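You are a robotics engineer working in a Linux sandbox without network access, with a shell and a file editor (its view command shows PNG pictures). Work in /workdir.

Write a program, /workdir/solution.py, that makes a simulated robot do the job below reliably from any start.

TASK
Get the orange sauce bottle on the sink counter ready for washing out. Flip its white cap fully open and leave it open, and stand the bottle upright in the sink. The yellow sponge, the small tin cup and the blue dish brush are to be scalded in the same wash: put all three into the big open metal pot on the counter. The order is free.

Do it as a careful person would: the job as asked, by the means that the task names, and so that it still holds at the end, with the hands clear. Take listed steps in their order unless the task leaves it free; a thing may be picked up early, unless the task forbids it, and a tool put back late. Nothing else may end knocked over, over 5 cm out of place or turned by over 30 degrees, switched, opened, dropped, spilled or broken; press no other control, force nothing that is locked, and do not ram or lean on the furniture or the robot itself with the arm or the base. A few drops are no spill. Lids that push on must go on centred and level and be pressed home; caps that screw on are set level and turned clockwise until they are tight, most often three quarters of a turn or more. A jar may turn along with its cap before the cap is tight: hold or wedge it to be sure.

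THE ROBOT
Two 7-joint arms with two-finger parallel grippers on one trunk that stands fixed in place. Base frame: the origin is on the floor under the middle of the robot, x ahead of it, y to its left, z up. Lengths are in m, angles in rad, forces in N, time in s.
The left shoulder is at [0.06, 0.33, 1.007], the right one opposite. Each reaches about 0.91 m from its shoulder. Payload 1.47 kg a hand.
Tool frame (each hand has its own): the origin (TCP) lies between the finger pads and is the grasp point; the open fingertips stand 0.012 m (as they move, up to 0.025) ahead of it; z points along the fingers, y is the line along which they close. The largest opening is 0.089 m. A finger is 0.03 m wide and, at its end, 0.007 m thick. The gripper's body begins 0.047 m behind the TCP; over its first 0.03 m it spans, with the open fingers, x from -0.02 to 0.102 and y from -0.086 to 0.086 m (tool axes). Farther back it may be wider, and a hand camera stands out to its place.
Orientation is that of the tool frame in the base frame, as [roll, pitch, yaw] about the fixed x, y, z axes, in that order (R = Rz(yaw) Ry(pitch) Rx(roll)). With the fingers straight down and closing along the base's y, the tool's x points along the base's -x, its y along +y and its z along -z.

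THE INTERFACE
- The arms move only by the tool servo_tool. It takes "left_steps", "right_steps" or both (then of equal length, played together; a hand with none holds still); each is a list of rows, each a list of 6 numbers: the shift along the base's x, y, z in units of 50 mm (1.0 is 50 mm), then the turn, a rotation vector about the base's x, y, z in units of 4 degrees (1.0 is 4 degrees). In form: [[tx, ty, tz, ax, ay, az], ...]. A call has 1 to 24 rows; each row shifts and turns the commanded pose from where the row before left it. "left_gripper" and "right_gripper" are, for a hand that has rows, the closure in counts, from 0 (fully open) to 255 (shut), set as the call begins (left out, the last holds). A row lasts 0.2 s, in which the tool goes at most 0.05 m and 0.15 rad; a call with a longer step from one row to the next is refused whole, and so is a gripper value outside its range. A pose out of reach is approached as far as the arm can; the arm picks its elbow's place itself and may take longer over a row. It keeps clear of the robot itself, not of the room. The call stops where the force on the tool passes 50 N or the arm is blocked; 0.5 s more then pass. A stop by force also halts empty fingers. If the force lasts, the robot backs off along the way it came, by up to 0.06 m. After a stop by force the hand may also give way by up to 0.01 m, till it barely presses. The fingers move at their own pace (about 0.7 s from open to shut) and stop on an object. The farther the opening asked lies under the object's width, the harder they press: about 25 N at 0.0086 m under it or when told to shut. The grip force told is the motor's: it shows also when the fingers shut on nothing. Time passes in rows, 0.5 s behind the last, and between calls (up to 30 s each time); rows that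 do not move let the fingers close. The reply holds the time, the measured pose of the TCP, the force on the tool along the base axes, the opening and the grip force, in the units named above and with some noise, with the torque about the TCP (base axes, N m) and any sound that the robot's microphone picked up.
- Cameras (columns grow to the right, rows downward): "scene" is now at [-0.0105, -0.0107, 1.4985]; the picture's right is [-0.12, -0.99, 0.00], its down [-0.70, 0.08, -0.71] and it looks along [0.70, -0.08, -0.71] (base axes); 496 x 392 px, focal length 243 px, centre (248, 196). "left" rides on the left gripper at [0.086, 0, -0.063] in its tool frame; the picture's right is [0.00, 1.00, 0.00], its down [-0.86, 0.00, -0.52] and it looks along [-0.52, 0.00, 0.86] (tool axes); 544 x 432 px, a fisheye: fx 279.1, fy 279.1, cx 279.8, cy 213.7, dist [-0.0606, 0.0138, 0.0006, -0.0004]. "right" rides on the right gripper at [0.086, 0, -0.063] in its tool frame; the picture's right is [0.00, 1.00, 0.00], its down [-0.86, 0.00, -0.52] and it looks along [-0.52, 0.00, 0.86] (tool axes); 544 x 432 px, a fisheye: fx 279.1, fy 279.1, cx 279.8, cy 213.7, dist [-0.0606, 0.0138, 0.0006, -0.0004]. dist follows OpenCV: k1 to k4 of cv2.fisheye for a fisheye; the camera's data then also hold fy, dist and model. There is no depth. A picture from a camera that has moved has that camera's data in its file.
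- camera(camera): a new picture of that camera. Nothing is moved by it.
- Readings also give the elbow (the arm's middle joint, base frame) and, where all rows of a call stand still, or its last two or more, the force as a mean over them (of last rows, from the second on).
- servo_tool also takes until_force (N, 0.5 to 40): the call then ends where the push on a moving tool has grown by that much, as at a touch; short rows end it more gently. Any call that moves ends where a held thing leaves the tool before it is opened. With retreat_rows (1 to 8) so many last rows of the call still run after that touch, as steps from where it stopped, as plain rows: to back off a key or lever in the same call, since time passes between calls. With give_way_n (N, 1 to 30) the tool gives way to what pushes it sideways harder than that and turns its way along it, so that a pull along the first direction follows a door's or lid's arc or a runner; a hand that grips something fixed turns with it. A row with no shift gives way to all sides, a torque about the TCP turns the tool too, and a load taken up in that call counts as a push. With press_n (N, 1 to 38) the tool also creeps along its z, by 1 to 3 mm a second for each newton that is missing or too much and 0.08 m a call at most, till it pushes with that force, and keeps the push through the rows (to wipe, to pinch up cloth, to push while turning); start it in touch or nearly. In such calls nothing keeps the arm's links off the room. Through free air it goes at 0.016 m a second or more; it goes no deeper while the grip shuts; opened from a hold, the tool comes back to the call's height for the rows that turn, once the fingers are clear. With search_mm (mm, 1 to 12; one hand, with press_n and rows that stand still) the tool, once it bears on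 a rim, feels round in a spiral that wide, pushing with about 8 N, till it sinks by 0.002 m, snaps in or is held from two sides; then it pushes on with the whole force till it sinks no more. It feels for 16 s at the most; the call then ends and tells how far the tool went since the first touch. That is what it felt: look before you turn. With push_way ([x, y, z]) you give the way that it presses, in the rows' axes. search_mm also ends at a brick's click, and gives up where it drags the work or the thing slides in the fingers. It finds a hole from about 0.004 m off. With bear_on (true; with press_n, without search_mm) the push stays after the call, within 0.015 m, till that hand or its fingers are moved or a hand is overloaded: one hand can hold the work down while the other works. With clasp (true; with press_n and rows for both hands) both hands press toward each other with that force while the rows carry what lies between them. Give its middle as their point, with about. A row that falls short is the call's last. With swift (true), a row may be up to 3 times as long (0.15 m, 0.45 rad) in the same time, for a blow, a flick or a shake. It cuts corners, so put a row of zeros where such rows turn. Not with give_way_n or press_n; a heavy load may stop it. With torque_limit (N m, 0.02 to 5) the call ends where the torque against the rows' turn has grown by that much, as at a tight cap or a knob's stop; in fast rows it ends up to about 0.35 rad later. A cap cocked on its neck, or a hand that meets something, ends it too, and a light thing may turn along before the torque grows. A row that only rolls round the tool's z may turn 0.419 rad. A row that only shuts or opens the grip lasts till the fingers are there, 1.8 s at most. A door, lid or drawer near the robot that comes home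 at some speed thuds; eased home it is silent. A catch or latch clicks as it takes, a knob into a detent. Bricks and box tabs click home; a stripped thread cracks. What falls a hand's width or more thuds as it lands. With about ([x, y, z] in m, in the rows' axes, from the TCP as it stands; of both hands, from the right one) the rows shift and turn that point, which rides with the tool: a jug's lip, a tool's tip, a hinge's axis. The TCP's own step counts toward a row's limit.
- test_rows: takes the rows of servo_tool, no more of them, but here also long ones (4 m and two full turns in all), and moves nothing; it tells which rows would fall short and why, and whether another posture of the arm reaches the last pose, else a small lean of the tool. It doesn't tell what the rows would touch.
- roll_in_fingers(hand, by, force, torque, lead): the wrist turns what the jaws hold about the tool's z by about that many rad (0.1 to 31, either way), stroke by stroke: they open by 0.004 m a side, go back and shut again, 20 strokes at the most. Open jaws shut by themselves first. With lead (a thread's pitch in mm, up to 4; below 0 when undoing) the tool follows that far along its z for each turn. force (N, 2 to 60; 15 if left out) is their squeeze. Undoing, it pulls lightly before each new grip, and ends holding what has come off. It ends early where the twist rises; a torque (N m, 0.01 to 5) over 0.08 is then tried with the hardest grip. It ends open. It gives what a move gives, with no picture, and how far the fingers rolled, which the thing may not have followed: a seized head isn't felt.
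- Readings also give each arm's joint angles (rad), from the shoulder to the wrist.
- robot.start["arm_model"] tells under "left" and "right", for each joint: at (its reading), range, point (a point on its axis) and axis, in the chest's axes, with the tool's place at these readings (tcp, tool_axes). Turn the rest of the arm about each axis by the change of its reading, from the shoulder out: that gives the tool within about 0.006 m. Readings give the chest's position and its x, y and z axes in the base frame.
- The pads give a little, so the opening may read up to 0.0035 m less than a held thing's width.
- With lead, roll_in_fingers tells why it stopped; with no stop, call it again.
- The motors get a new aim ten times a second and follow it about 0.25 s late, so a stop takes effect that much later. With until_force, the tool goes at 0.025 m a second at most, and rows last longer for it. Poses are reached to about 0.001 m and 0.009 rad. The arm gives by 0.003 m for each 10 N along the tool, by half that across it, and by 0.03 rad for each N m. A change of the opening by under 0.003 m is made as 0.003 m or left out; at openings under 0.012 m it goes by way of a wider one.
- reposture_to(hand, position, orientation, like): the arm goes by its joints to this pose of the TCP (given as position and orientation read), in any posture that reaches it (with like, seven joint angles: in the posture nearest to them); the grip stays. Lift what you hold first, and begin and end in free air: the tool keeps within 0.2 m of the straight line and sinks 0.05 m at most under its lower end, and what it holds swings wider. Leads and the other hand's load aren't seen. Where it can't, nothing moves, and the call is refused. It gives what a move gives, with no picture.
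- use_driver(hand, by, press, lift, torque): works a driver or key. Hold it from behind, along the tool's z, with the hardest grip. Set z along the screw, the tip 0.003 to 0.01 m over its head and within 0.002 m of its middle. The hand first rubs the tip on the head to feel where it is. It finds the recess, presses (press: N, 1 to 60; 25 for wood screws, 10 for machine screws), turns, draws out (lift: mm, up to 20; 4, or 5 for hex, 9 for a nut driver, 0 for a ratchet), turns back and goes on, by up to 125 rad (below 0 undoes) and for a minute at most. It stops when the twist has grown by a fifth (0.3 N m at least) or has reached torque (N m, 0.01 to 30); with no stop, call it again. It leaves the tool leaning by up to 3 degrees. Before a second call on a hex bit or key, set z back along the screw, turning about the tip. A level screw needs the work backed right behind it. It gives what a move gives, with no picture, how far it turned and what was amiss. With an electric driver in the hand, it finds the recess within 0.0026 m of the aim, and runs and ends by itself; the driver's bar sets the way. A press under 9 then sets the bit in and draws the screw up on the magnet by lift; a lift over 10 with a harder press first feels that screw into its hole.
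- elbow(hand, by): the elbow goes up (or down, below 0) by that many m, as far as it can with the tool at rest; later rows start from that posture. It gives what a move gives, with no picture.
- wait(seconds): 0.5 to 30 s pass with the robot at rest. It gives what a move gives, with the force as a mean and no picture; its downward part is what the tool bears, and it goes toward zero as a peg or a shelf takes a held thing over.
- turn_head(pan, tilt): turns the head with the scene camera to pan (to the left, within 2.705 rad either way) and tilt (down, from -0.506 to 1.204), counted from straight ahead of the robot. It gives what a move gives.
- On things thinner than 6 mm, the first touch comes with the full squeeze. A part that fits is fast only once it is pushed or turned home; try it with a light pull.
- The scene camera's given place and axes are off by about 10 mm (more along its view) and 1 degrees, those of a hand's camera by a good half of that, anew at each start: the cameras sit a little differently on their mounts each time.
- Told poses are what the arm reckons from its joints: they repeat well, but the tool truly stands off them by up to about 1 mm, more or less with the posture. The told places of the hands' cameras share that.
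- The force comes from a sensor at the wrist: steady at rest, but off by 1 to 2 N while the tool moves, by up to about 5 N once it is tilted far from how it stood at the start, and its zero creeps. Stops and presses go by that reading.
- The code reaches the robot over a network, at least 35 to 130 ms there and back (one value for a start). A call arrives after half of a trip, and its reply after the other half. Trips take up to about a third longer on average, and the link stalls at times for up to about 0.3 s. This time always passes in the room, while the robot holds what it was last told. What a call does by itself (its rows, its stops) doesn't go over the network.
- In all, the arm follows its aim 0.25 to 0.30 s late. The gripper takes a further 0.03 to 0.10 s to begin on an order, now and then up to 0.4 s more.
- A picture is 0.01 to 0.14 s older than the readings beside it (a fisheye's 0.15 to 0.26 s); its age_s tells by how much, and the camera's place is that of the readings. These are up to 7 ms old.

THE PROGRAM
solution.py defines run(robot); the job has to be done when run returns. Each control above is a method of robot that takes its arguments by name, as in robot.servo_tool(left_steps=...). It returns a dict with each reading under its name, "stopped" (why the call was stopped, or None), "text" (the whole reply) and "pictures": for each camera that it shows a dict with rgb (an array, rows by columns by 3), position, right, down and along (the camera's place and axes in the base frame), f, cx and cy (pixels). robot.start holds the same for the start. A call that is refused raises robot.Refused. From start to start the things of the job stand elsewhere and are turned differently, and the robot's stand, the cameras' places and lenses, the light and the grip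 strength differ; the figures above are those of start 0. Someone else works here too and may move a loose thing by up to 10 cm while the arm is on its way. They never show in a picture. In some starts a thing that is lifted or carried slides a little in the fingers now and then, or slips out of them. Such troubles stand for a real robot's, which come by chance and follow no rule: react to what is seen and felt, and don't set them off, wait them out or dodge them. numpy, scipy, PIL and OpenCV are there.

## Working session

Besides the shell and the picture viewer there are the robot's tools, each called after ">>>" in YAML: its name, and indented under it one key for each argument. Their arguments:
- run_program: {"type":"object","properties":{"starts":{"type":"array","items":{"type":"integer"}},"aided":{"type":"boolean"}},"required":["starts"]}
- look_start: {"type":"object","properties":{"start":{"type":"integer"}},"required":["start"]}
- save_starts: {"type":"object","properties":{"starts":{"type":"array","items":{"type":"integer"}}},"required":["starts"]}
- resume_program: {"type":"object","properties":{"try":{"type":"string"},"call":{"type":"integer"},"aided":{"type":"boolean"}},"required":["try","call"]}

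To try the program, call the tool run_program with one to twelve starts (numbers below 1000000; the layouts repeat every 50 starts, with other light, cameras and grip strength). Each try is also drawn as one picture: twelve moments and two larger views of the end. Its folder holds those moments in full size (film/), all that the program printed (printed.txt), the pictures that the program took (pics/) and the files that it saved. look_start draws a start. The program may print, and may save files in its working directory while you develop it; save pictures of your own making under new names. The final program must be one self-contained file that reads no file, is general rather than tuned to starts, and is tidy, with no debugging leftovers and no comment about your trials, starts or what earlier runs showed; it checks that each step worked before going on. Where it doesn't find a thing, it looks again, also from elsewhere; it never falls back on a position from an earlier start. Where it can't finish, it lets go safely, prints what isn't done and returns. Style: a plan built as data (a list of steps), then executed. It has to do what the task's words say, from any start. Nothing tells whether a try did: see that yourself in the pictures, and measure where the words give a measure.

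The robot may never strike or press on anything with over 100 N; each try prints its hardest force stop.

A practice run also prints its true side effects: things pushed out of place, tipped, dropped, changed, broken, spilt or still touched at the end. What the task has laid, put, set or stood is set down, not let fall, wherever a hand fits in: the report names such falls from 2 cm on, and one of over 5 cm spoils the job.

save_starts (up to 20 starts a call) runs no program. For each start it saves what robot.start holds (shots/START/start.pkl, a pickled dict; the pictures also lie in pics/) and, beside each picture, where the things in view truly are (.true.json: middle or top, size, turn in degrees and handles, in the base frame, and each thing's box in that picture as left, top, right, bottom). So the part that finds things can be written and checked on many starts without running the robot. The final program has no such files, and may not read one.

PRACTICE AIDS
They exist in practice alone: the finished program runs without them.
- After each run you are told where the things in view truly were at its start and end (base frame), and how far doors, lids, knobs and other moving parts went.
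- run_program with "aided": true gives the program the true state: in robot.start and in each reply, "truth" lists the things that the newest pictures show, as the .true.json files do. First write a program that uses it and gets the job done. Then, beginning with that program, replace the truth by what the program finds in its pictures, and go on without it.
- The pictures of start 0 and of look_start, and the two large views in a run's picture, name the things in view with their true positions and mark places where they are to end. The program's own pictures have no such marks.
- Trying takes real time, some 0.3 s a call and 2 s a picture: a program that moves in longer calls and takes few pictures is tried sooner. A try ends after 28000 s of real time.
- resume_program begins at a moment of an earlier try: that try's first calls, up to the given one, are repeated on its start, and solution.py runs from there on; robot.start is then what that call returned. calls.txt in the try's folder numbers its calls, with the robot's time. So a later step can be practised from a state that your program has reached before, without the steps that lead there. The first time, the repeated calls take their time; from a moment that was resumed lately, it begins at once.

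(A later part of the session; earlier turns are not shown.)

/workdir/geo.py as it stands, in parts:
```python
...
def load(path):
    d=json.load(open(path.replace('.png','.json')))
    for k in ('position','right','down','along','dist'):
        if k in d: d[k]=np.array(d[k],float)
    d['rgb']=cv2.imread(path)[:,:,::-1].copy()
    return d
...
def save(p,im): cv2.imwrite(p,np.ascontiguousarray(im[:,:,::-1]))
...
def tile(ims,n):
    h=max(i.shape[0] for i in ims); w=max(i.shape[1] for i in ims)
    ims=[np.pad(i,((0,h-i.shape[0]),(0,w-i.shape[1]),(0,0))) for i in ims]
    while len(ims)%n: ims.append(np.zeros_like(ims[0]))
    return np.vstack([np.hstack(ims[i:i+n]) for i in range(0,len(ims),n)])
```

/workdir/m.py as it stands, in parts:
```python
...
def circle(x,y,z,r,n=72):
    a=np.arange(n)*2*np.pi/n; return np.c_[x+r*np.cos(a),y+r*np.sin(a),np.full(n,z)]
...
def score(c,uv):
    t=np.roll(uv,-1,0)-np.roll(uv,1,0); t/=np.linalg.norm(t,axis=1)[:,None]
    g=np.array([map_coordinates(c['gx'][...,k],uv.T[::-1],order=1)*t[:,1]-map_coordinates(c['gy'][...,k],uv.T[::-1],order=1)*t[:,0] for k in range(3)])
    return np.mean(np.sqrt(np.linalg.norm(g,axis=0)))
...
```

View /workdir/tmp/a.png

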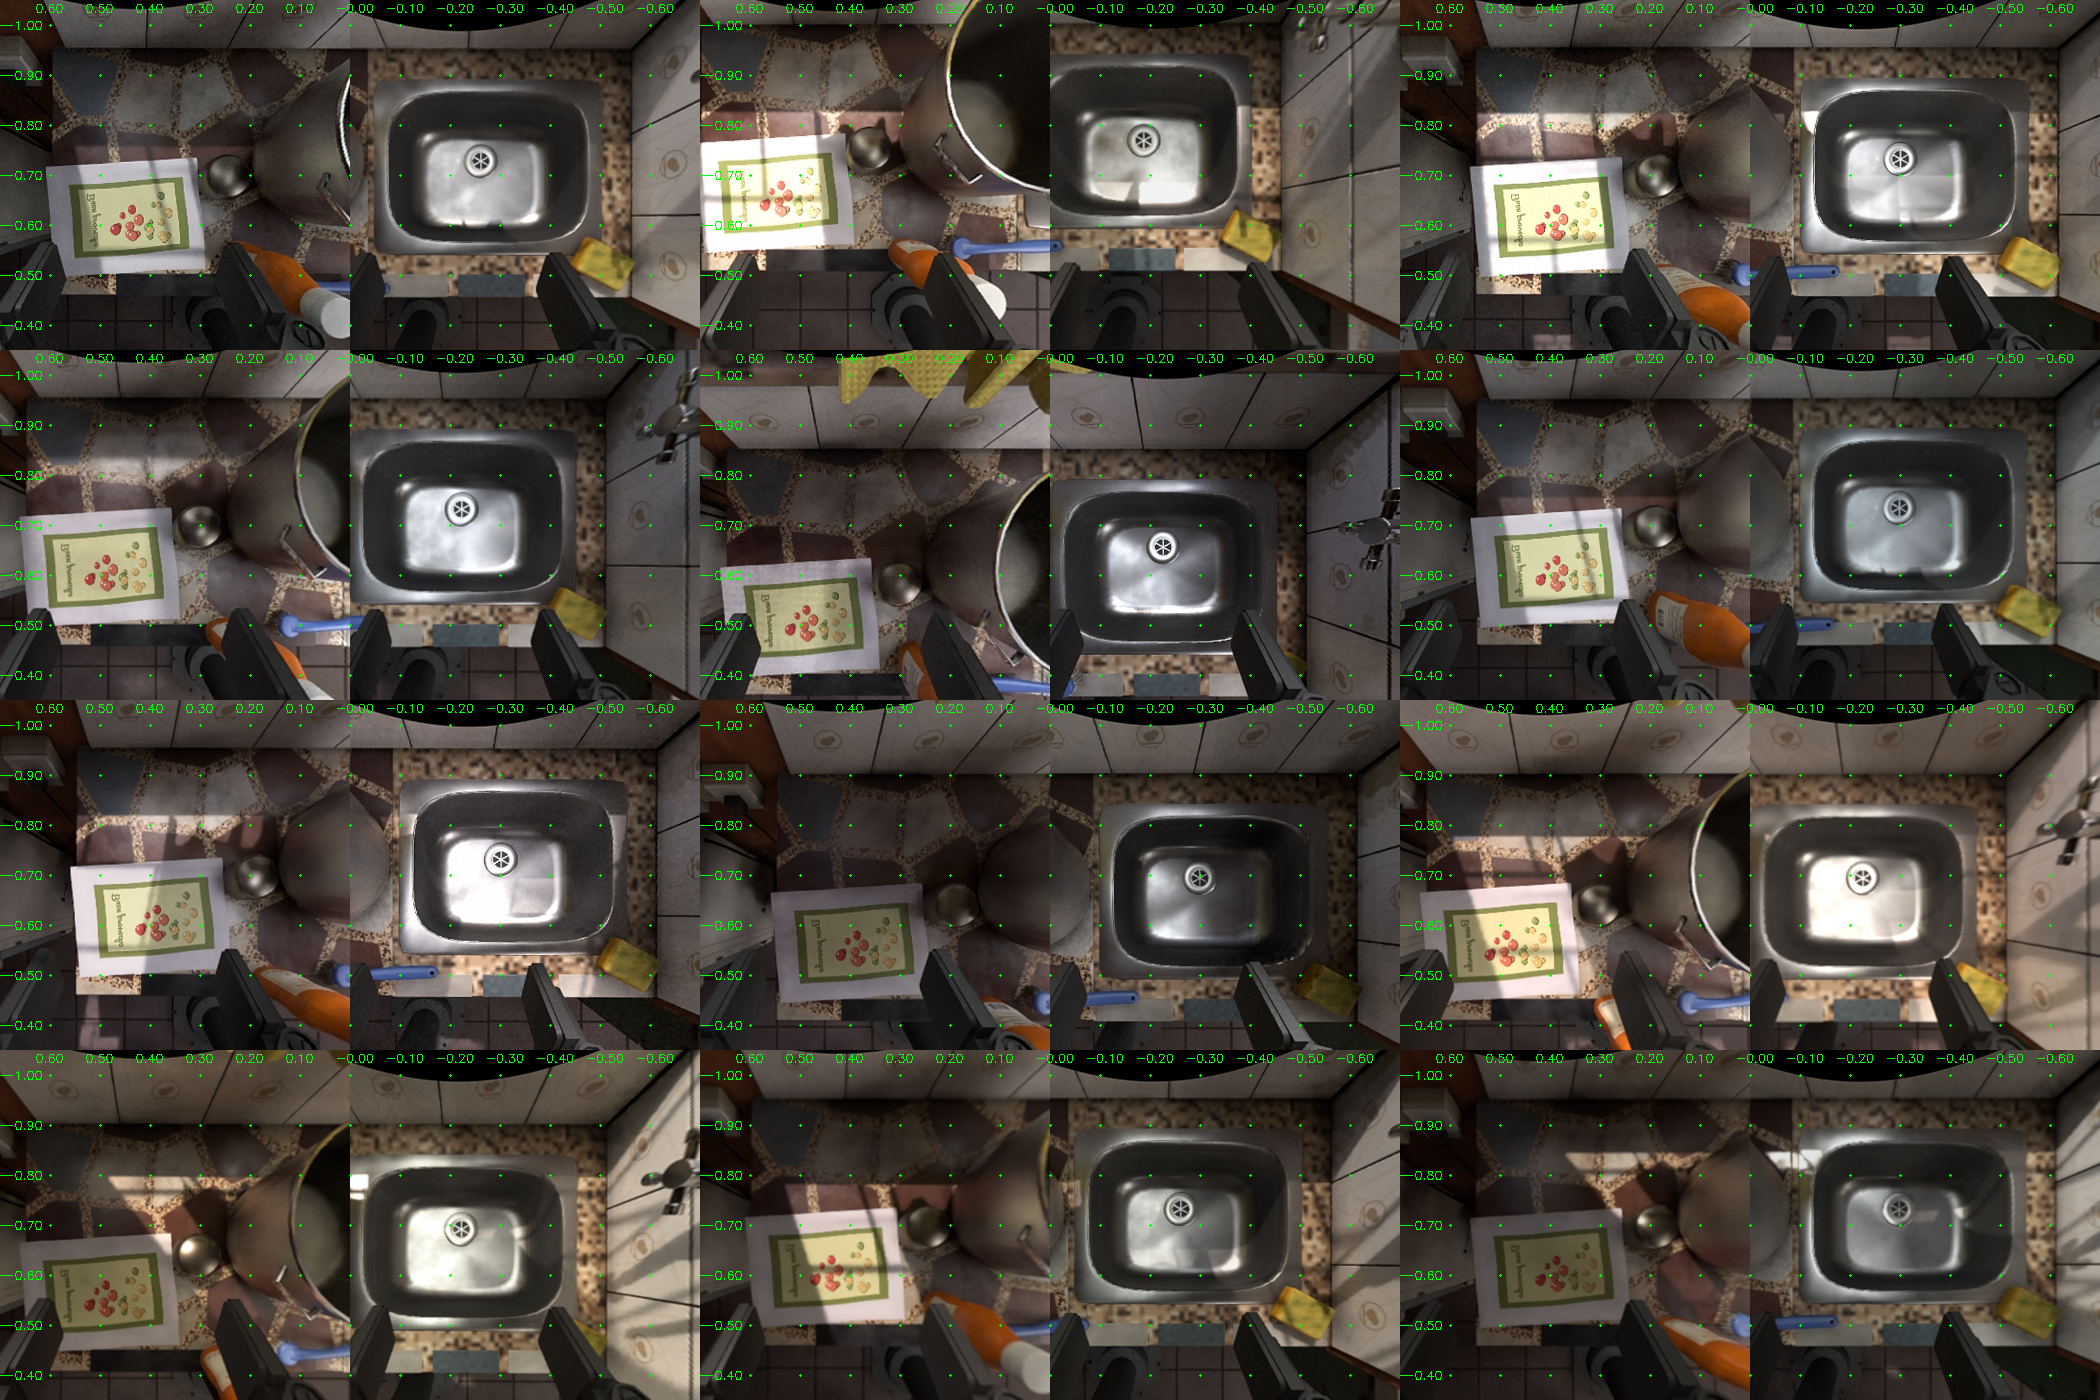

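```bash
mkdir -p /workdir/src; cd /workdir; cat > src/a_geometry.py <<'E'
import cv2
import numpy as np
from scipy.optimize import least_squares, minimize
from scipy.spatial.transform import Rotation

UP = np.array([0.0, 0.0, 1.0])


# ---------------------------------------------------------------- geometry

def heading(azimuth):
    """Level unit vector; all angles in this program are in degrees."""
    a = np.radians(azimuth)
    return np.array([np.cos(a), np.sin(a), 0.0])


def azimuth_of(vector):
    return float(np.degrees(np.arctan2(vector[1], vector[0])))


def wrap(angle):
    return (angle + 180.0) % 360.0 - 180.0


def turn(axis, angle):
    return Rotation.from_rotvec(np.asarray(axis, float) * np.radians(angle)).as_matrix()


def hand_axes(camera_side, lean=0.0, toward=None):
    """Tool axes with the fingers down and the camera on the given side,
    then leaned so that the fingers point toward an azimuth."""
    x = heading(camera_side)
    down = np.column_stack([x, np.cross(-UP, x), -UP])
    return turn(heading((camera_side if toward is None else toward) - 90.0), lean) @ down


def ring(radius, z, count=36, depth=None):
    a = np.arange(count) * 2 * np.pi / count
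    return np.column_stack([radius * np.cos(a), (depth or radius) * np.sin(a), np.full(count, z)])


def block(xs, ys, zs):
    return np.array([(x, y, z) for x in xs for y in ys for z in zs], float)


def placed(points, position, yaw=0.0):
    return points @ turn(UP, yaw).T + position


def climb(score, start, steps):
    """Parameters near start at which score is greatest."""
    best, steps = np.array(start, float), np.array(steps, float)
    for scale in (1.0, 0.4):
        simplex = np.vstack([np.zeros(len(best)), scale * np.eye(len(best))])
        found = minimize(lambda u: -score(best + u * steps), simplex[0], method="Nelder-Mead",
                         options={"initial_simplex": simplex, "xatol": 0.03, "fatol": 1.0})
        best = best + found.x * steps
    return best
E
cat > src/b_view.py <<'E'


# ---------------------------------------------------------------- pictures

class View:
    """One picture, with the geometry of its camera."""

    def __init__(self, camera, picture, hand=None):
        self.camera, self.rgb = camera, np.ascontiguousarray(picture["rgb"])
        self.told_position = np.array(picture["position"], float)
        self.told_axes = np.array([picture[k] for k in ("right", "down", "along")], float)
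        self.focal = np.array([picture["f"], picture.get("fy", picture["f"])], float)
        self.centre = np.array([picture["cx"], picture["cy"]], float)
        self.dist = np.array(picture["dist"], float) if picture.get("model") == "fisheye" else None
        self.maps = {}
        self.mount(np.zeros(6))
        self.valid = self.clear_pixels(hand)

    def mount(self, error):
        """Correct the camera's place by a shift and a turn in its own axes."""
        self.position = self.told_position + error[:3] @ self.told_axes
        self.axes = Rotation.from_rotvec(error[3:]).as_matrix().T @ self.told_axes
        return self

    def bend(self, angle):
        k, a2 = self.dist, angle * angle
        return 1 + a2 * (k[0] + a2 * (k[1] + a2 * (k[2] + a2 * k[3])))

    def project(self, points):
        q = (np.asarray(points, float) - self.position) @ self.axes.T
        if self.dist is None:
            return self.centre + self.focal * q[..., :2] / np.maximum(q[..., 2:], 1e-3)
        r = np.linalg.norm(q[..., :2], axis=-1, keepdims=True) + 1e-12
        angle = np.minimum(np.arctan2(r, q[..., 2:]), 1.7)
        return self.centre + self.focal * q[..., :2] / r * angle * self.bend(angle)

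    def rays(self, pixels):
        m = (np.asarray(pixels, float) - self.centre) / self.focal
        r = np.linalg.norm(m, axis=-1, keepdims=True) + 1e-12
        angle = np.arctan(r)
        if self.dist is not None:
            for _ in range(10):
                angle = r / self.bend(angle)
        return np.concatenate([m / r * np.sin(angle), np.cos(angle)], axis=-1) @ self.axes

    def on_level(self, pixels, z):
        d = self.rays(pixels)
        return self.position + d * (z - self.position[2]) / d[..., 2:]

    def clear_pixels(self, hand):
        """1 where the picture shows the room, 0 on its border and on the camera's own fingers."""
        valid = np.zeros(self.rgb.shape[:2], np.uint8)
        valid[2:-2, 2:-2] = 1
        if self.dist is not None:
            rows, cols = np.indices(valid.shape)
            valid[np.hypot(cols - self.centre[0], rows - self.centre[1]) > 1.0 * self.focal[0]] = 0
        if hand is not None:
            position, axes, width = hand
            tip = 0.028 - 0.013 * (width / 0.089) ** 2
            for side in (-1, 1):
                inner = side * (width / 2 - 0.003)
                for part in (block((-0.018, 0.018), (inner, inner + side * 0.016), (tip, -0.04)),
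                             block((-0.02, 0.02), (inner, inner + side * 0.04), (-0.032, -0.07))):
                    corners = self.project(part @ axes.T + position).astype(np.int32)
                    cv2.fillConvexPoly(valid, cv2.convexHull(corners), 0)
        return valid.astype(np.float32)

    def map(self, kind):
        if kind not in self.maps:
            self.maps[kind] = edge_field(self.rgb) if kind == "edges" else colour_map(self.rgb, kind)
        return self.maps[kind]

    def from_above(self, image, points):
        """The image as seen at a grid of points in the room."""
        return sample(image, self.project(points))

    def outline(self, points, count=64):
        """Evenly spaced pixels round a convex body, with their outward normals."""
        hull = cv2.convexHull(self.project(points).astype(np.float32))[:, 0]
        hull = np.vstack([hull, hull[:1]])
        run = np.r_[0, np.cumsum(np.linalg.norm(np.diff(hull, axis=0), axis=1))]
        at = np.arange(count) * run[-1] / count
        pixels = np.column_stack([np.interp(at, run, hull[:, 0]), np.interp(at, run, hull[:, 1])])
        along = np.roll(pixels, -1, 0) - np.roll(pixels, 1, 0)
        along /= np.linalg.norm(along, axis=1, keepdims=True) + 1e-9
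        return pixels, np.column_stack([along[:, 1], -along[:, 0]])

    def edge_support(self, points):
        """How well edges in the picture follow the outline of a convex body."""
        pixels, normals = self.outline(points)
        field = sample(self.map("edges"), pixels)
        along = field[:, 0] * (normals[:, 0] ** 2 - normals[:, 1] ** 2) + field[:, 1] * 2 * normals.prod(1)
        return float(np.mean(along * sample(self.valid, pixels)))

    def shows(self, points):
        """Share of the points that lie in the clear part of the picture."""
        return float(np.mean(sample(self.valid, self.project(points))))


def sample(image, pixels):
    pixels = np.asarray(pixels, np.float32)
    if pixels.ndim == 2:
        return sample(image, pixels[None])[0]
    return cv2.remap(image, pixels[..., 0], pixels[..., 1], cv2.INTER_LINEAR)


def edge_field(rgb):
    """Edge direction as a doubled angle, scaled by the edge's strength among its neighbours."""
    image = cv2.GaussianBlur(np.sqrt(rgb.astype(np.float32) + 4), (0, 0), 1.0)
    gx, gy = cv2.Sobel(image, -1, 1, 0) / 8, cv2.Sobel(image, -1, 0, 1) / 8
    strength = np.sqrt((gx * gx + gy * gy).sum(2)) + 1e-6
    scale = strength * (cv2.GaussianBlur(strength, (0, 0), 5.0) + 0.1 + 0.3 * strength)
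    return np.dstack([(gx * gx - gy * gy).sum(2) / scale, 2 * (gx * gy).sum(2) / scale])


def ramp(values, low, high):
    return np.clip((values - low) / (high - low), 0, 1)


COLOURS = {  # hue, half width of the hue, saturation from which it counts
    "yellow": (54, 14, 0.55),
    "orange": (22, 10, 0.72),
    "blue": (222, 18, 0.35),
}


def colour_map(rgb, name):
    image = cv2.GaussianBlur(rgb.astype(np.float32) / 255, (0, 0), 0.8)
    hue, saturation, value = cv2.split(cv2.cvtColor(image, cv2.COLOR_RGB2HSV))
    middle, width, least = COLOURS[name]
    return (ramp(np.abs(wrap(hue - middle)), width + 4, width - 2)
            * ramp(saturation, least - 0.08, least + 0.08) * ramp(value, 0.08, 0.16)).astype(np.float32)


class Grid:
    """A level grid of points; rows run along x and columns along y."""

    def __init__(self, x_range, y_range, step):
        self.step = step
        self.x, self.y = np.meshgrid(np.arange(*x_range, step), np.arange(*y_range, step), indexing="ij")

    def at(self, z):
        return np.dstack([self.x, self.y, np.full_like(self.x, z)])

    def edges(self, view, z):
        points = self.at(z)
        return edge_field(view.from_above(view.rgb, points)) * self.clear(view, points)[..., None]

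    @staticmethod
    def clear(view, points):
        return cv2.erode(view.from_above(view.valid, points), np.ones((5, 5), np.uint8))

    def match(self, field, points, normals):
        """Mean edge support for a level curve, for each place of its origin on the grid."""
        cells = np.round(points[:, :2] / self.step).astype(int)
        reach = np.abs(cells).max(0)
        kernels = np.zeros((2, *(2 * reach + 1)), np.float32)
        where = tuple((cells + reach).T)
        np.add.at(kernels[0], where, normals[:, 1] ** 2 - normals[:, 0] ** 2)
        np.add.at(kernels[1], where, 2 * normals[:, 0] * normals[:, 1])
        return sum(cv2.filter2D(field[..., k], -1, kernels[k], borderType=cv2.BORDER_CONSTANT)
                   for k in (0, 1)) / len(points)

    def peaks(self, score, count):
        top = np.flatnonzero(score >= cv2.dilate(score, np.ones((9, 9), np.uint8)))
        top = top[np.argsort(-score.ravel()[top])[:count]]
        return np.column_stack([self.x.ravel()[top], self.y.ravel()[top]])


def calibrate(views, level):
    """The counter's height and each camera's mounting error, found by making
    the pattern of the counter top agree in all views."""
    grid = Grid((0.3, 1.05), (-0.7, 0.7), 0.0012)
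    points = grid.at(level)
    features = []
    for view in views:
        grey = cv2.cvtColor(view.from_above(view.rgb, points), cv2.COLOR_RGB2GRAY)
        mask = (grid.clear(view, points) > 0.5).astype(np.uint8)
        keys, codes = cv2.SIFT_create(3000, contrastThreshold=0.02).detectAndCompute(
            cv2.createCLAHE(3.0, (6, 6)).apply(grey), mask)
        spots = sample(points.astype(np.float32), [key.pt for key in keys]).astype(float)
        features.append((spots, view.project(spots), codes))
    pairs = []
    for i, (spots, pixels, codes) in enumerate(features):
        for j, (other_spots, other_pixels, other_codes) in enumerate(features[:i]):
            near = np.linalg.norm(spots[:, None, :2] - other_spots[None, :, :2], axis=2) < 0.04
            matches = cv2.BFMatcher().knnMatch(codes, other_codes, 2, mask=near.astype(np.uint8))
            good = np.array([(m[0].queryIdx, m[0].trainIdx) for m in matches
                             if len(m) == 2 and m[0].distance < 0.65 * m[1].distance])
            if len(good) >= 10:
                pairs.append((views[i], pixels[good[:, 0]], views[j], other_pixels[good[:, 1]]))
    cameras = sorted({view.camera for view in views})
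    spread = np.r_[0.003, np.tile([0.006] * 3 + [0.012] * 3, len(cameras))]

    def apply(x):
        errors = {camera: x[1 + 6 * k:7 + 6 * k] for k, camera in enumerate(cameras)}
        for view in views:
            view.mount(errors[view.camera])
        return level + x[0], errors

    def misfit(x):
        z = apply(x)[0]
        return np.concatenate([(a.on_level(p, z) - b.on_level(q, z))[:, :2].ravel() / 0.001
                               for a, p, b, q in pairs] + [x / spread])

    x = np.zeros(len(spread))
    for scale in (4.0, 1.0, 0.7):
        x = least_squares(misfit, x, loss="cauchy", f_scale=scale, x_scale=0.01).x
    return apply(x)
E
cat > dv.py <<'E'
import glob,pickle,time,sys
for f in sorted(glob.glob('/workdir/src/[a-c]_*.py')): exec(compile(open(f).read(),f,'exec'))
from geo import save,tile
np.set_printoptions(suppress=True,linewidth=200,precision=4)
CAL=pickle.load(open('tmp/cal12.pkl','rb'))
CAMS={'l':'left','r':'right','s':'scene'}
def V(s,n):
    c=pickle.load(open(f'runs/011_start{s}/{n}.pkl','rb'))
    return View(CAMS[n[0]],c,(*c['tool'],0.089) if 'tool' in c else None).mount(CAL[s][1][CAMS[n[0]]])
ALL='l0 l1 l2 l3 r0 r1 r2 r3'.split()
def show(v,parts,size=120,k=3,centre=None):
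    uv=np.vstack([v.outline(p)[0] for p in parts]); c=np.round(uv.mean(0) if centre is None else v.project(centre)).astype(int)-size//2
    im=cv2.warpAffine((255*(v.rgb/255.)**0.7).astype(np.uint8),np.array([[k,0,-c[0]*k],[0,k,-c[1]*k]],float),(size*k,size*k),flags=cv2.INTER_CUBIC)
    for p in uv: cv2.circle(im,tuple(np.round((p-c)*k).astype(int).tolist()),1,(0,255,0),-1)
    return im
E
cat > e1.py <<'E'
from dv import *
ims=[]
for s,n in ((0,'l1'),(1,'r1'),(7,'l0'),(10,'l2'),(11,'l0'),(8,'r1')):
    v=V(s,n); im=(v.rgb*(0.4+0.6*v.valid[...,None])+np.array([0,60,0])*(1-v.valid[...,None])).astype(np.uint8)
    ims+=[im,(255*np.dstack([v.map('orange'),v.map('yellow'),v.map('blue')])).astype(np.uint8)]
save('tmp/a.png',tile(ims,4))
E
python e1.py
```

```text
(no output)
```

View /workdir/tmp/a.png

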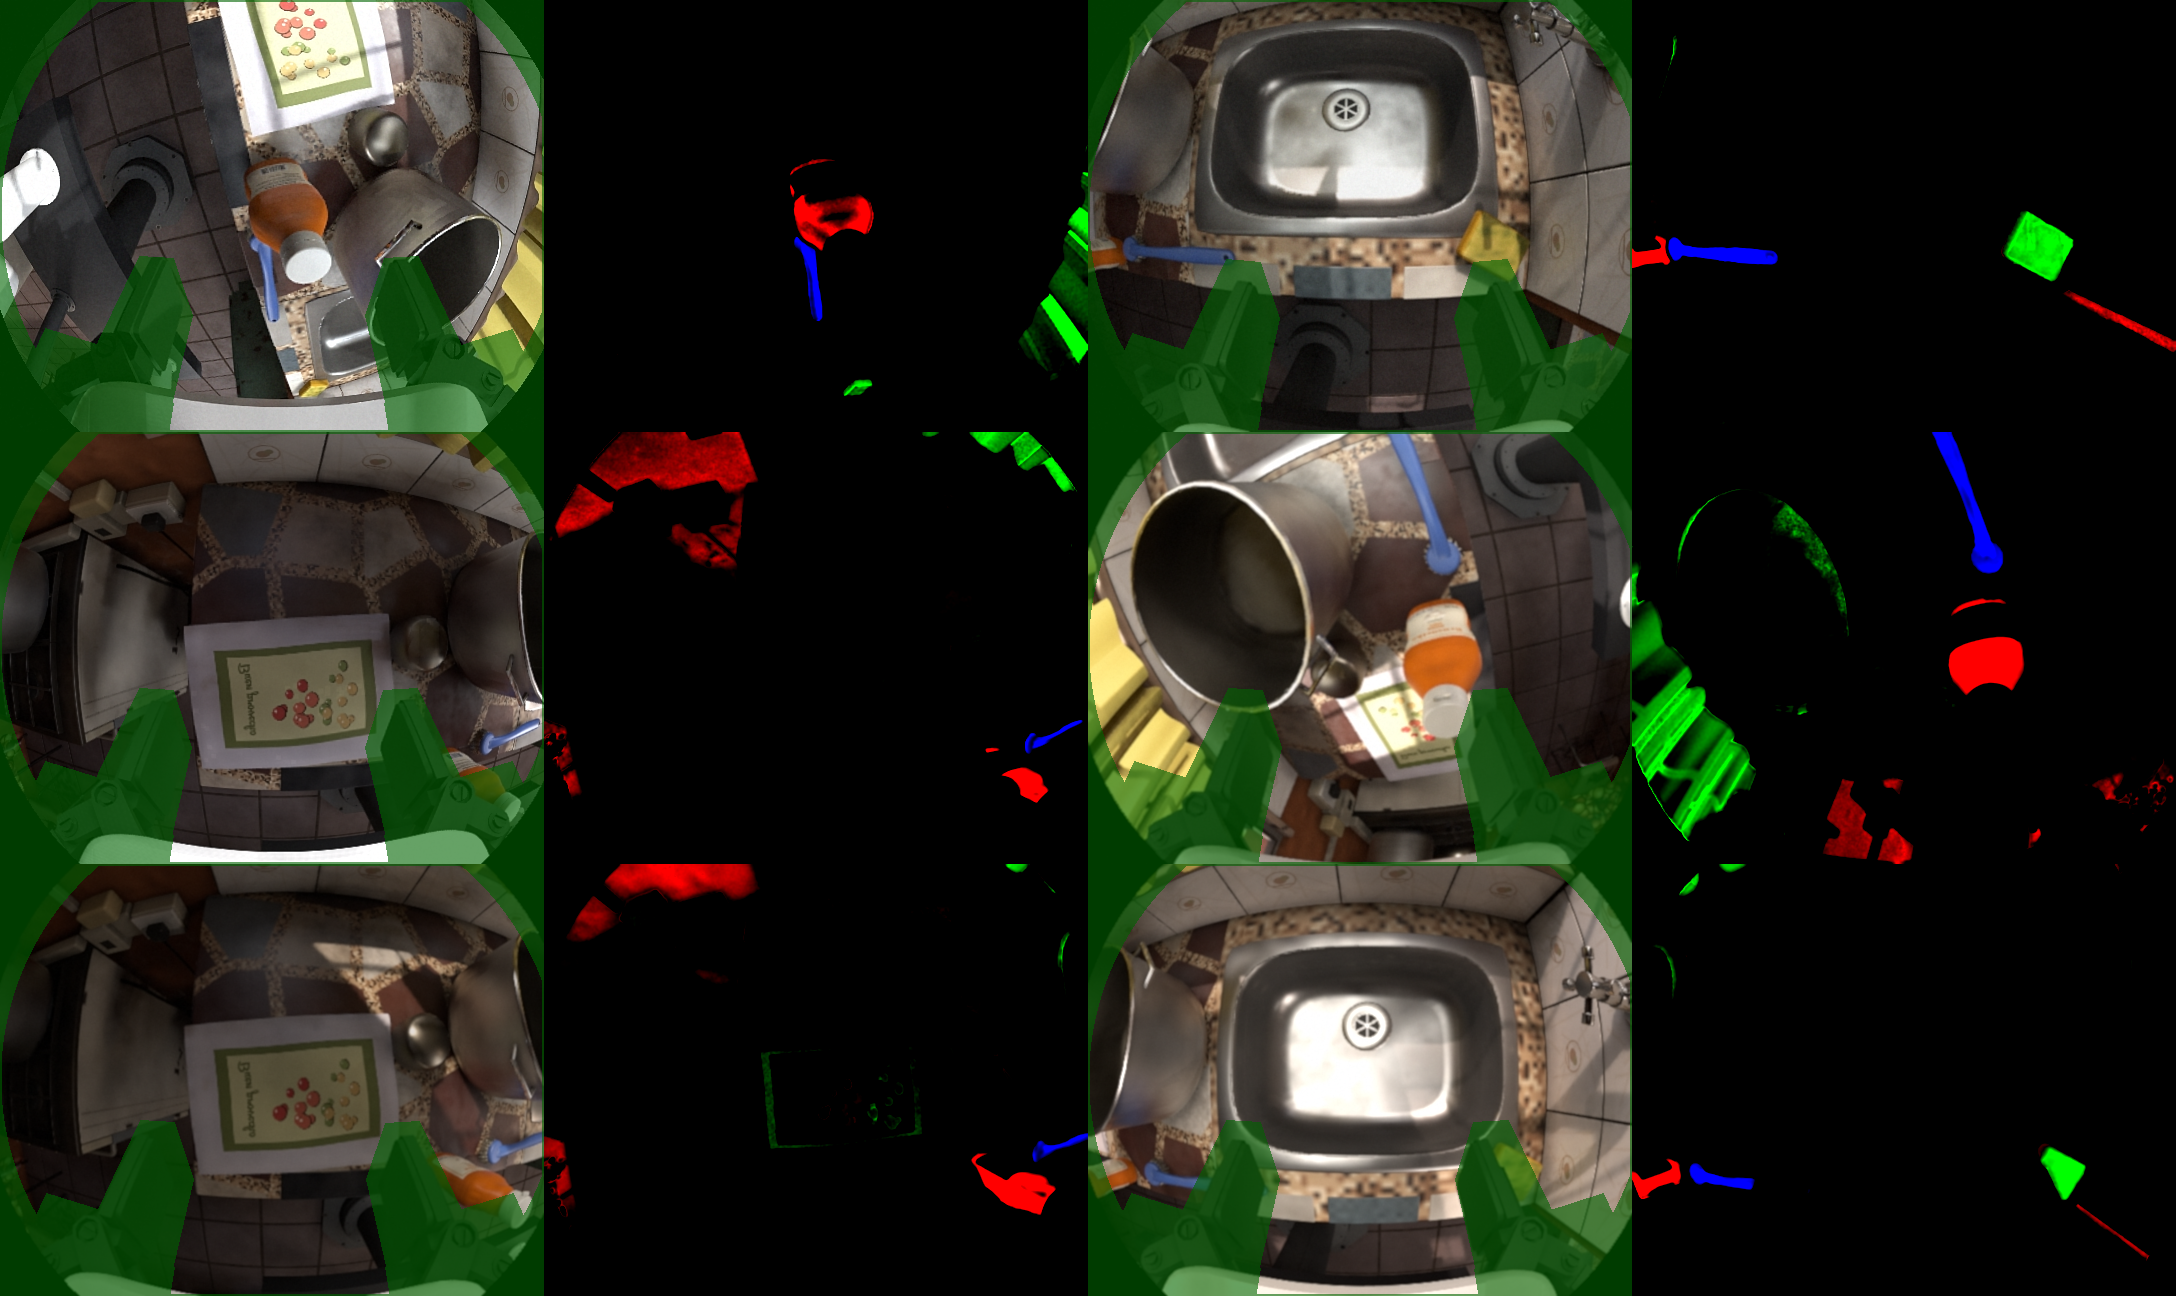

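```bash
cd /workdir; python - <<'E'
s=open('src/b_view.py').read()
s=s.replace('''    def __init__(self, camera, picture, hand=None):
        self.camera, self.rgb = camera, np.ascontiguousarray(picture["rgb"])''','''    def __init__(self, camera, picture, hand=None):
        self.camera, self.hand, self.rgb = camera, hand, np.ascontiguousarray(picture["rgb"])''')
s=s.replace('''        self.maps = {}
        self.mount(np.zeros(6))
        self.valid = self.clear_pixels(hand)
''','''        self.mount(np.zeros(6))
''')
s=s.replace('''@ self.told_axes
        return self
''','''@ self.told_axes
        self.maps = {}
        return self
''')
s=s.replace('''    def clear_pixels(self, hand):''','''    def clear_pixels(self):''')
s=s.replace('''        if hand is not None:
            position, axes, width = hand
            tip = 0.028 - 0.013 * (width / 0.089) ** 2
''','''        if self.hand is not None:
            valid[int(0.88 * len(valid)):] = 0
            position, axes, width = self.hand
            tip = 0.027 - 0.013 * (width / 0.089) ** 2
''').replace("inner = side * (width / 2 - 0.003)","inner = side * (width / 2 - 0.002)").replace("block((-0.018, 0.018), (inner, inner + side * 0.016)","block((-0.017, 0.017), (inner, inner + side * 0.014)")
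s=s.replace('''            self.maps[kind] = edge_field(self.rgb) if kind == "edges" else colour_map(self.rgb, kind)
''','''            self.maps[kind] = (self.clear_pixels() if kind == "clear" else
                               edge_field(self.rgb) if kind == "edges" else colour_map(self.rgb, kind))
''').replace('self.valid','self.map("clear")').replace('view.valid','view.map("clear")')
open('src/b_view.py','w').write(s)
E
cat > e1.py <<'E'
from dv import *
def rect(hx,hy,r=0.0,n=200):
    P=[];N=[]
    for sx in (-1,1):
        t=np.linspace(-hy+r,hy-r,n); P.append(np.c_[np.full(n,sx*hx),t]); N.append(np.tile([1,0],(n,1)))
        t=np.linspace(-hx+r,hx-r,n); P.append(np.c_[t,np.full(n,sx*hy)]); N.append(np.tile([0,1],(n,1)))
    return np.vstack(P),np.vstack(N)
acc=0; S={}
for s in range(12):
    vs=[V(s,n) for n in ALL]; z=CAL[s][0]
    g=Grid((0.3,1.1),(-0.75,0.75),0.002)
    F=sum(g.edges(v,z) for v in vs)
    P,N=rect(0.175,0.23,0.02)
    sc=g.match(F,P,N); pk=g.peaks(sc,3); srt=np.sort(sc[sc>=cv2.dilate(sc,np.ones((9,9),np.uint8))])[::-1]
    print(s,pk[0],srt[:3]); S[s]=pk[0]
    g2=Grid((-0.32,0.32),(-0.35,0.95),0.001); pts=g2.at(z)+[*pk[0],0]
    w=np.array([Grid.clear(v,pts) for v in vs]); im=np.array([v.from_above(v.rgb,pts) for v in vs],float); im[w<0.5]=np.nan
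    acc=acc+np.nan_to_num(np.nanmedian(im,0))
pickle.dump(S,open('tmp/sinks.pkl','wb'))
from geo import grid
save('tmp/a.png',grid((acc/12*1.4).clip(0,255).astype(np.uint8)[::-1,::-1].copy(),(-0.321,0.319),(-0.351,0.949),0.001,0.1))
E
python e1.py 2>&1 | grep -v -i warn
```

```text
  acc=acc+np.nan_to_num(np.nanmedian(im,0))
0 [ 0.63  -0.308] [2.6194 2.4948 2.4628]
1 [ 0.682 -0.178] [2.7535 2.7113 2.5787]
2 [ 0.722 -0.33 ] [2.4395 2.4163 2.3971]
3 [ 0.632 -0.19 ] [2.5918 2.4442 2.3322]
4 [ 0.532 -0.284] [2.5669 2.439  2.3704]
5 [ 0.634 -0.29 ] [2.3754 2.366  2.3643]
6 [ 0.63  -0.384] [2.4097 2.2917 2.2729]
7 [ 0.582 -0.384] [2.4796 2.2511 2.2091]
8 [ 0.582 -0.192] [2.7867 2.6147 2.4594]
9 [ 0.58 -0.19] [2.6738 2.4923 2.4871]
10 [ 0.632 -0.308] [2.5383 2.3826 2.2324]
11 [ 0.632 -0.384] [2.122  2.0751 1.9645]
```

View /workdir/tmp/a.png

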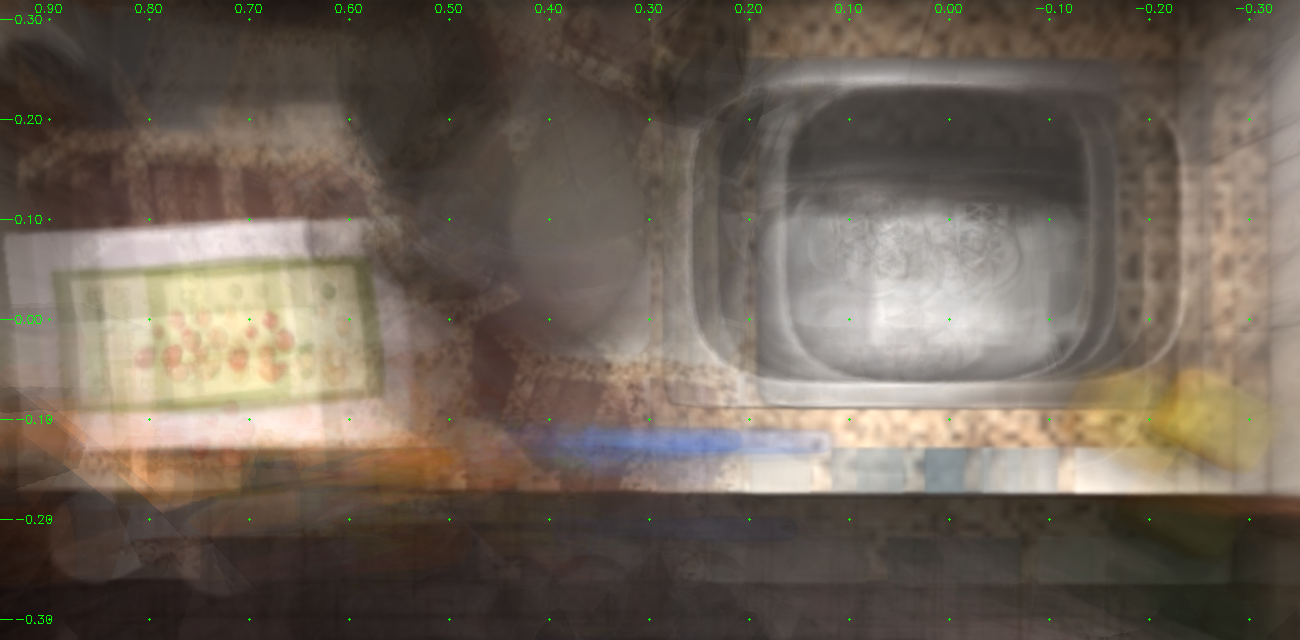

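```bash
cd /workdir; cat > e1.py <<'E'
from dv import *
import warnings; warnings.simplefilter('ignore')
OFF={0:(0,0),1:(.05,.1),2:(0,-.05),3:(0,.05),4:(-.1,.05),5:(0,-.05),6:(0,-.05),7:(-.05,-.05),8:(-.05,.05),9:(-.05,.05),10:(0,0),11:(0,-.05)}
acc=0;E=0
for s in range(12):
    vs=[V(s,n) for n in ALL]; z=CAL[s][0]
    g2=Grid((-0.32,0.32),(-0.35,0.95),0.001); pts=g2.at(z)+[0.72+OFF[s][0],-0.28+OFF[s][1],0]
    w=np.array([Grid.clear(v,pts) for v in vs]); im=np.array([v.from_above(v.rgb,pts) for v in vs],float); im[w<0.5]=np.nan
    acc=acc+np.nan_to_num(np.nanmedian(im,0))
    E=E+sum(edge_field(v.from_above(v.rgb,pts))*ww[...,None] for v,ww in zip(vs,w))
from geo import grid
a=grid((acc/12*1.4).clip(0,255).astype(np.uint8)[::-1,::-1].copy(),(-0.321,0.319),(-0.351,0.949),0.001,0.1)
m=np.linalg.norm(E,axis=2); b=grid(np.dstack([(m/m.max()*300).clip(0,255).astype(np.uint8)[::-1,::-1]]*3),(-0.321,0.319),(-0.351,0.949),0.001,0.1)
save('tmp/a.png',np.vstack([a,b]))
from scipy.signal import find_peaks
p=-E[:,300:400,0].mean(1); print('x',g2.x[find_peaks(p,p.max()*.2)[0],0],p[find_peaks(p,p.max()*.2)[0]])
p=E[280:380,:,0].mean(0); print('y',g2.y[0,find_peaks(p,p.max()*.3)[0]],p[find_peaks(p,p.max()*.3)[0]])
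E
python e1.py
```

```text
x [-0.262 -0.217 -0.21  -0.178 -0.172 -0.151 -0.14  -0.136  0.04   0.05   0.145  0.158  0.163  0.172  0.236] [77.9766 47.6698 21.6067 41.7782 46.4332 58.9672 18.4934 17.2103 16.7781 15.7183 33.1152 16.9372 19.9595 20.3581 26.4018]
y [-0.284 -0.2   -0.193  0.203  0.211  0.231  0.245  0.255] [32.3108 25.21   39.5915 64.1562 23.3527 33.2748 20.0799 22.5522]
```

View /workdir/tmp/a.png

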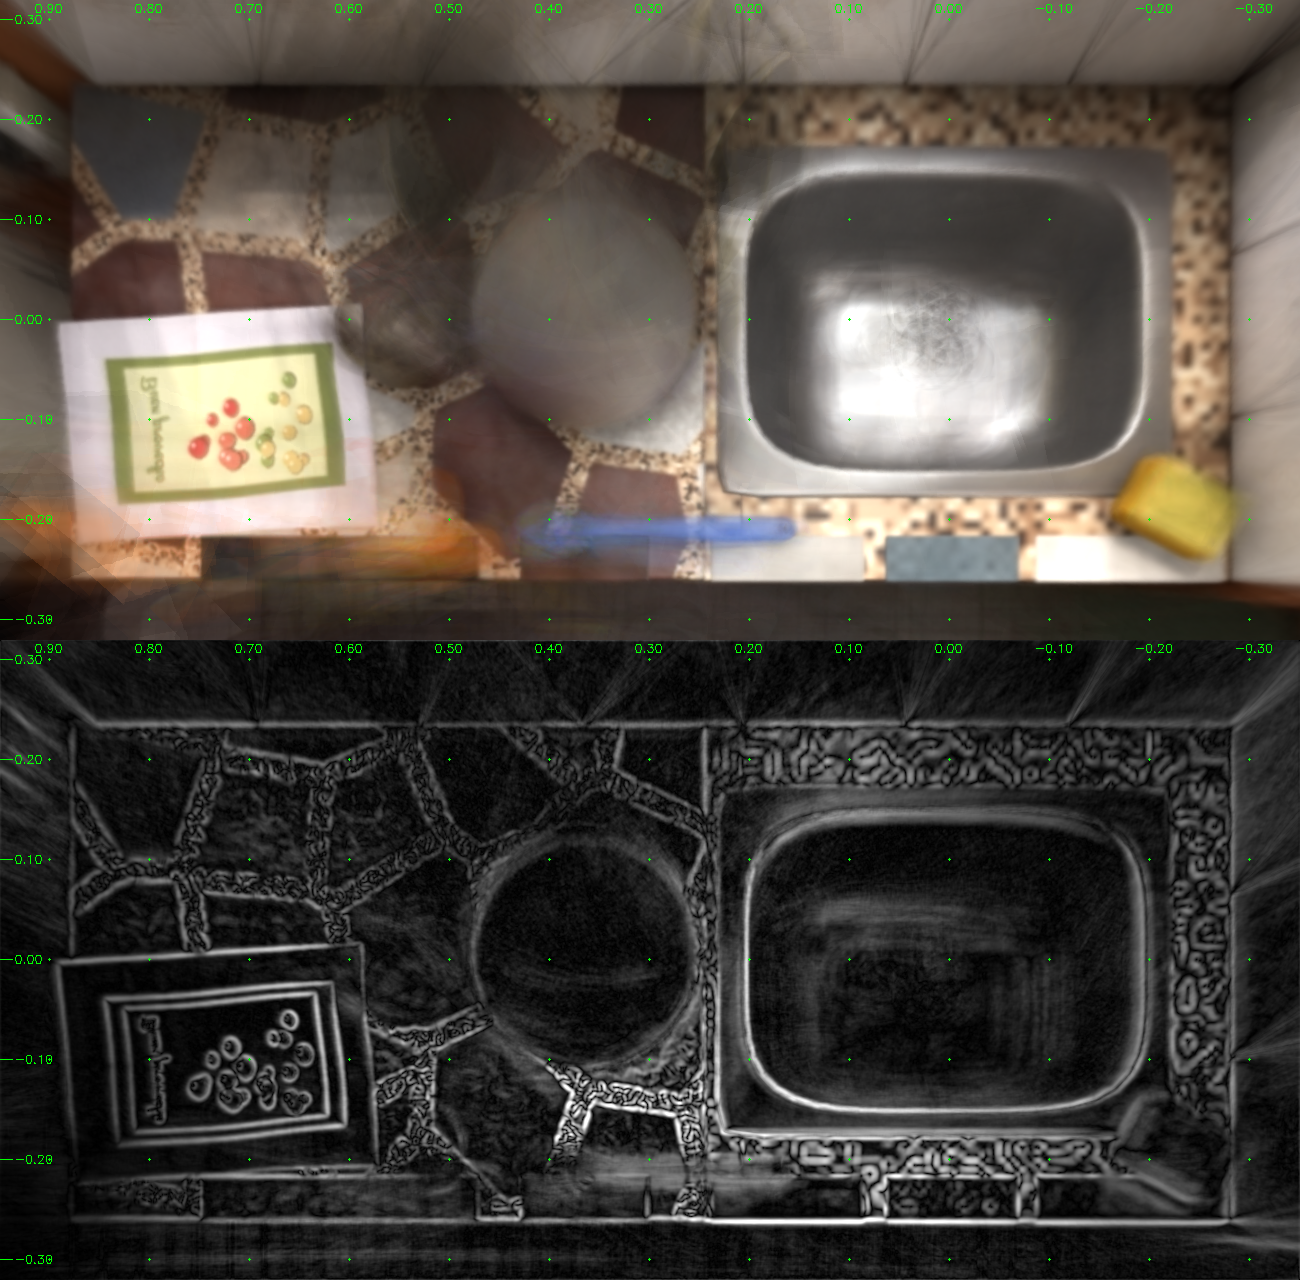

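```bash
cd /workdir; cat > src/c_find.py <<'E'


# ---------------------------------------------------------------- finding things

BASIN = np.array([0.148, 0.198])        # half sizes of the sink's opening
BASIN_DEPTH = 0.127
FRONT, BACK, RIGHT, LEFT = -0.259, 0.239, -0.289, 0.872     # counter edges, from the sink's middle
POT_RADIUS, POT_HEIGHT = 0.119, 0.183
CUP_RADIUS, CUP_HEIGHT = 0.0395, 0.057


def find_sink(views, level):
    """The middle of the sink's opening, from its outline and the edges of the counter."""
    grid = Grid((0.25, 1.15), (-0.8, 0.8), 0.002)
    circle = ring(1.0, 0.0, 500)[:, :2]
    unit = circle / (circle ** 4).sum(1, keepdims=True) ** 0.25
    normals = unit ** 3 / BASIN
    points, normals = [unit * BASIN], [normals / np.linalg.norm(normals, axis=1, keepdims=True)]
    for start, end, normal in (((FRONT, RIGHT), (FRONT, 0.4), (1, 0)), ((BACK, RIGHT), (BACK, 0.4), (1, 0)),
                               ((FRONT, RIGHT), (BACK, RIGHT), (0, 1))):
        points.append(np.linspace(start, end, 120))
        normals.append(np.tile(normal, (120, 1)))
    score = grid.match(sum(grid.edges(view, level) for view in views), np.vstack(points), np.vstack(normals))
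    return np.r_[grid.peaks(score, 1)[0], level], score
E
cat > e1.py <<'E'
from dv import *
S={}
ims=[]
for s in range(12):
    vs=[V(s,n) for n in ALL]; z=CAL[s][0]
    p,sc=find_sink(vs,z); srt=np.sort(sc[sc>=cv2.dilate(sc,np.ones((9,9),np.uint8))])[::-1]; S[s]=p
    g=Grid((0.4,1.0),(-0.2,0.6),0.002)
    F=sum(g.edges(v,z+0.183) for v in vs); r=ring(0.119,0,300); sc=g.match(F,r,r/0.119); pk=g.peaks(sc,1)[0]; s2=np.sort(sc[sc>=cv2.dilate(sc,np.ones((9,9),np.uint8))])[::-1]
    f=lambda q: sum(v.edge_support(placed(ring(q[3]+d,q[2],60),[q[0],q[1],0])) for v in vs for d in (-0.002,0.002))
    q=climb(f,[*pk,z+0.183,0.119],[.002]*4)
    print(s,p,srt[:2],'pot',pk,s2[:3],q,q[:2]-p[:2],q[2]-z)
    if s%2==0: ims+=[show(vs[k],[placed(ring(q[3],q[2],60),[q[0],q[1],0])],260,2) for k in (1,2)]
pickle.dump(S,open('tmp/sinks.pkl','wb'))
save('tmp/a.png',tile(ims,4))
E
python e1.py
```

```text
0 [ 0.716  -0.274   0.8313] [4.4669 2.413 ] pot [0.726 0.084] [4.7828 0.9559 0.9535] [0.7254 0.084  1.0135 0.121 ] [0.0094 0.358 ] 0.18211689008759513
1 [ 0.768  -0.174   0.8283] [4.2601 2.5843] pot [0.778 0.186] [4.435  0.9091 0.8586] [0.7746 0.1865 1.01   0.1187] [0.0066 0.3605] 0.1817111134982914
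2 [ 0.718 -0.326  0.83 ] [3.9456 2.3174] pot [0.728 0.034] [4.5941 0.9845 0.8858] [0.726  0.0342 1.0126 0.1202] [0.008  0.3602] 0.1825901721850468
3 [ 0.716  -0.224   0.8314] [4.7789 2.61  ] pot [0.726 0.134] [4.3719 0.8184 0.7376] [0.724  0.1344 1.0131 0.1192] [0.008  0.3584] 0.18170653292750383
4 [ 0.618  -0.226   0.8289] [4.8263 3.2356] pot [0.626 0.132] [4.9533 0.8276 0.7629] [0.6261 0.1344 1.0108 0.1207] [0.0081 0.3604] 0.18187873373199082
5 [ 0.718  -0.324   0.8277] [4.1199 2.6563] pot [0.728 0.036] [4.8611 1.0143 0.9656] [0.7252 0.0366 1.0098 0.1197] [0.0072 0.3606] 0.1821271612450034
6 [ 0.716  -0.326   0.8315] [4.1713 2.1435] pot [0.726 0.034] [4.3939 0.8976 0.8819] [0.7243 0.034  1.0131 0.1196] [0.0083 0.36  ] 0.18159736195028053
7 [ 0.668 -0.326  0.83 ] [4.2451 2.9269] pot [0.678 0.034] [4.1915 0.8627 0.8096] [0.676  0.0356 1.0085 0.1206] [0.008  0.3616] 0.17852056655883652
8 [ 0.668  -0.226   0.8297] [4.9514 2.9051] pot [0.678 0.134] [4.63   0.8792 0.877 ] [0.6759 0.1354 1.0114 0.1202] [0.0079 0.3614] 0.18165631263178628
9 [ 0.666  -0.224   0.8315] [4.6165 2.8908] pot [0.676 0.134] [4.4504 0.8318 0.8193] [0.6735 0.1347 1.0125 0.1186] [0.0075 0.3587] 0.1810518391289262
10 [ 0.718 -0.276  0.83 ] [4.1047 2.4871] pot [0.728 0.084] [4.6299 1.1829 0.7533] [0.7267 0.0836 1.0107 0.1173] [0.0087 0.3596] 0.18068458198903925
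11 [ 0.718 -0.324  0.83 ] [3.8407 2.4091] pot [0.726 0.036] [4.266  0.9904 0.7621] [0.723  0.0359 1.011  0.1177] [0.005  0.3599] 0.18098053232100308
```

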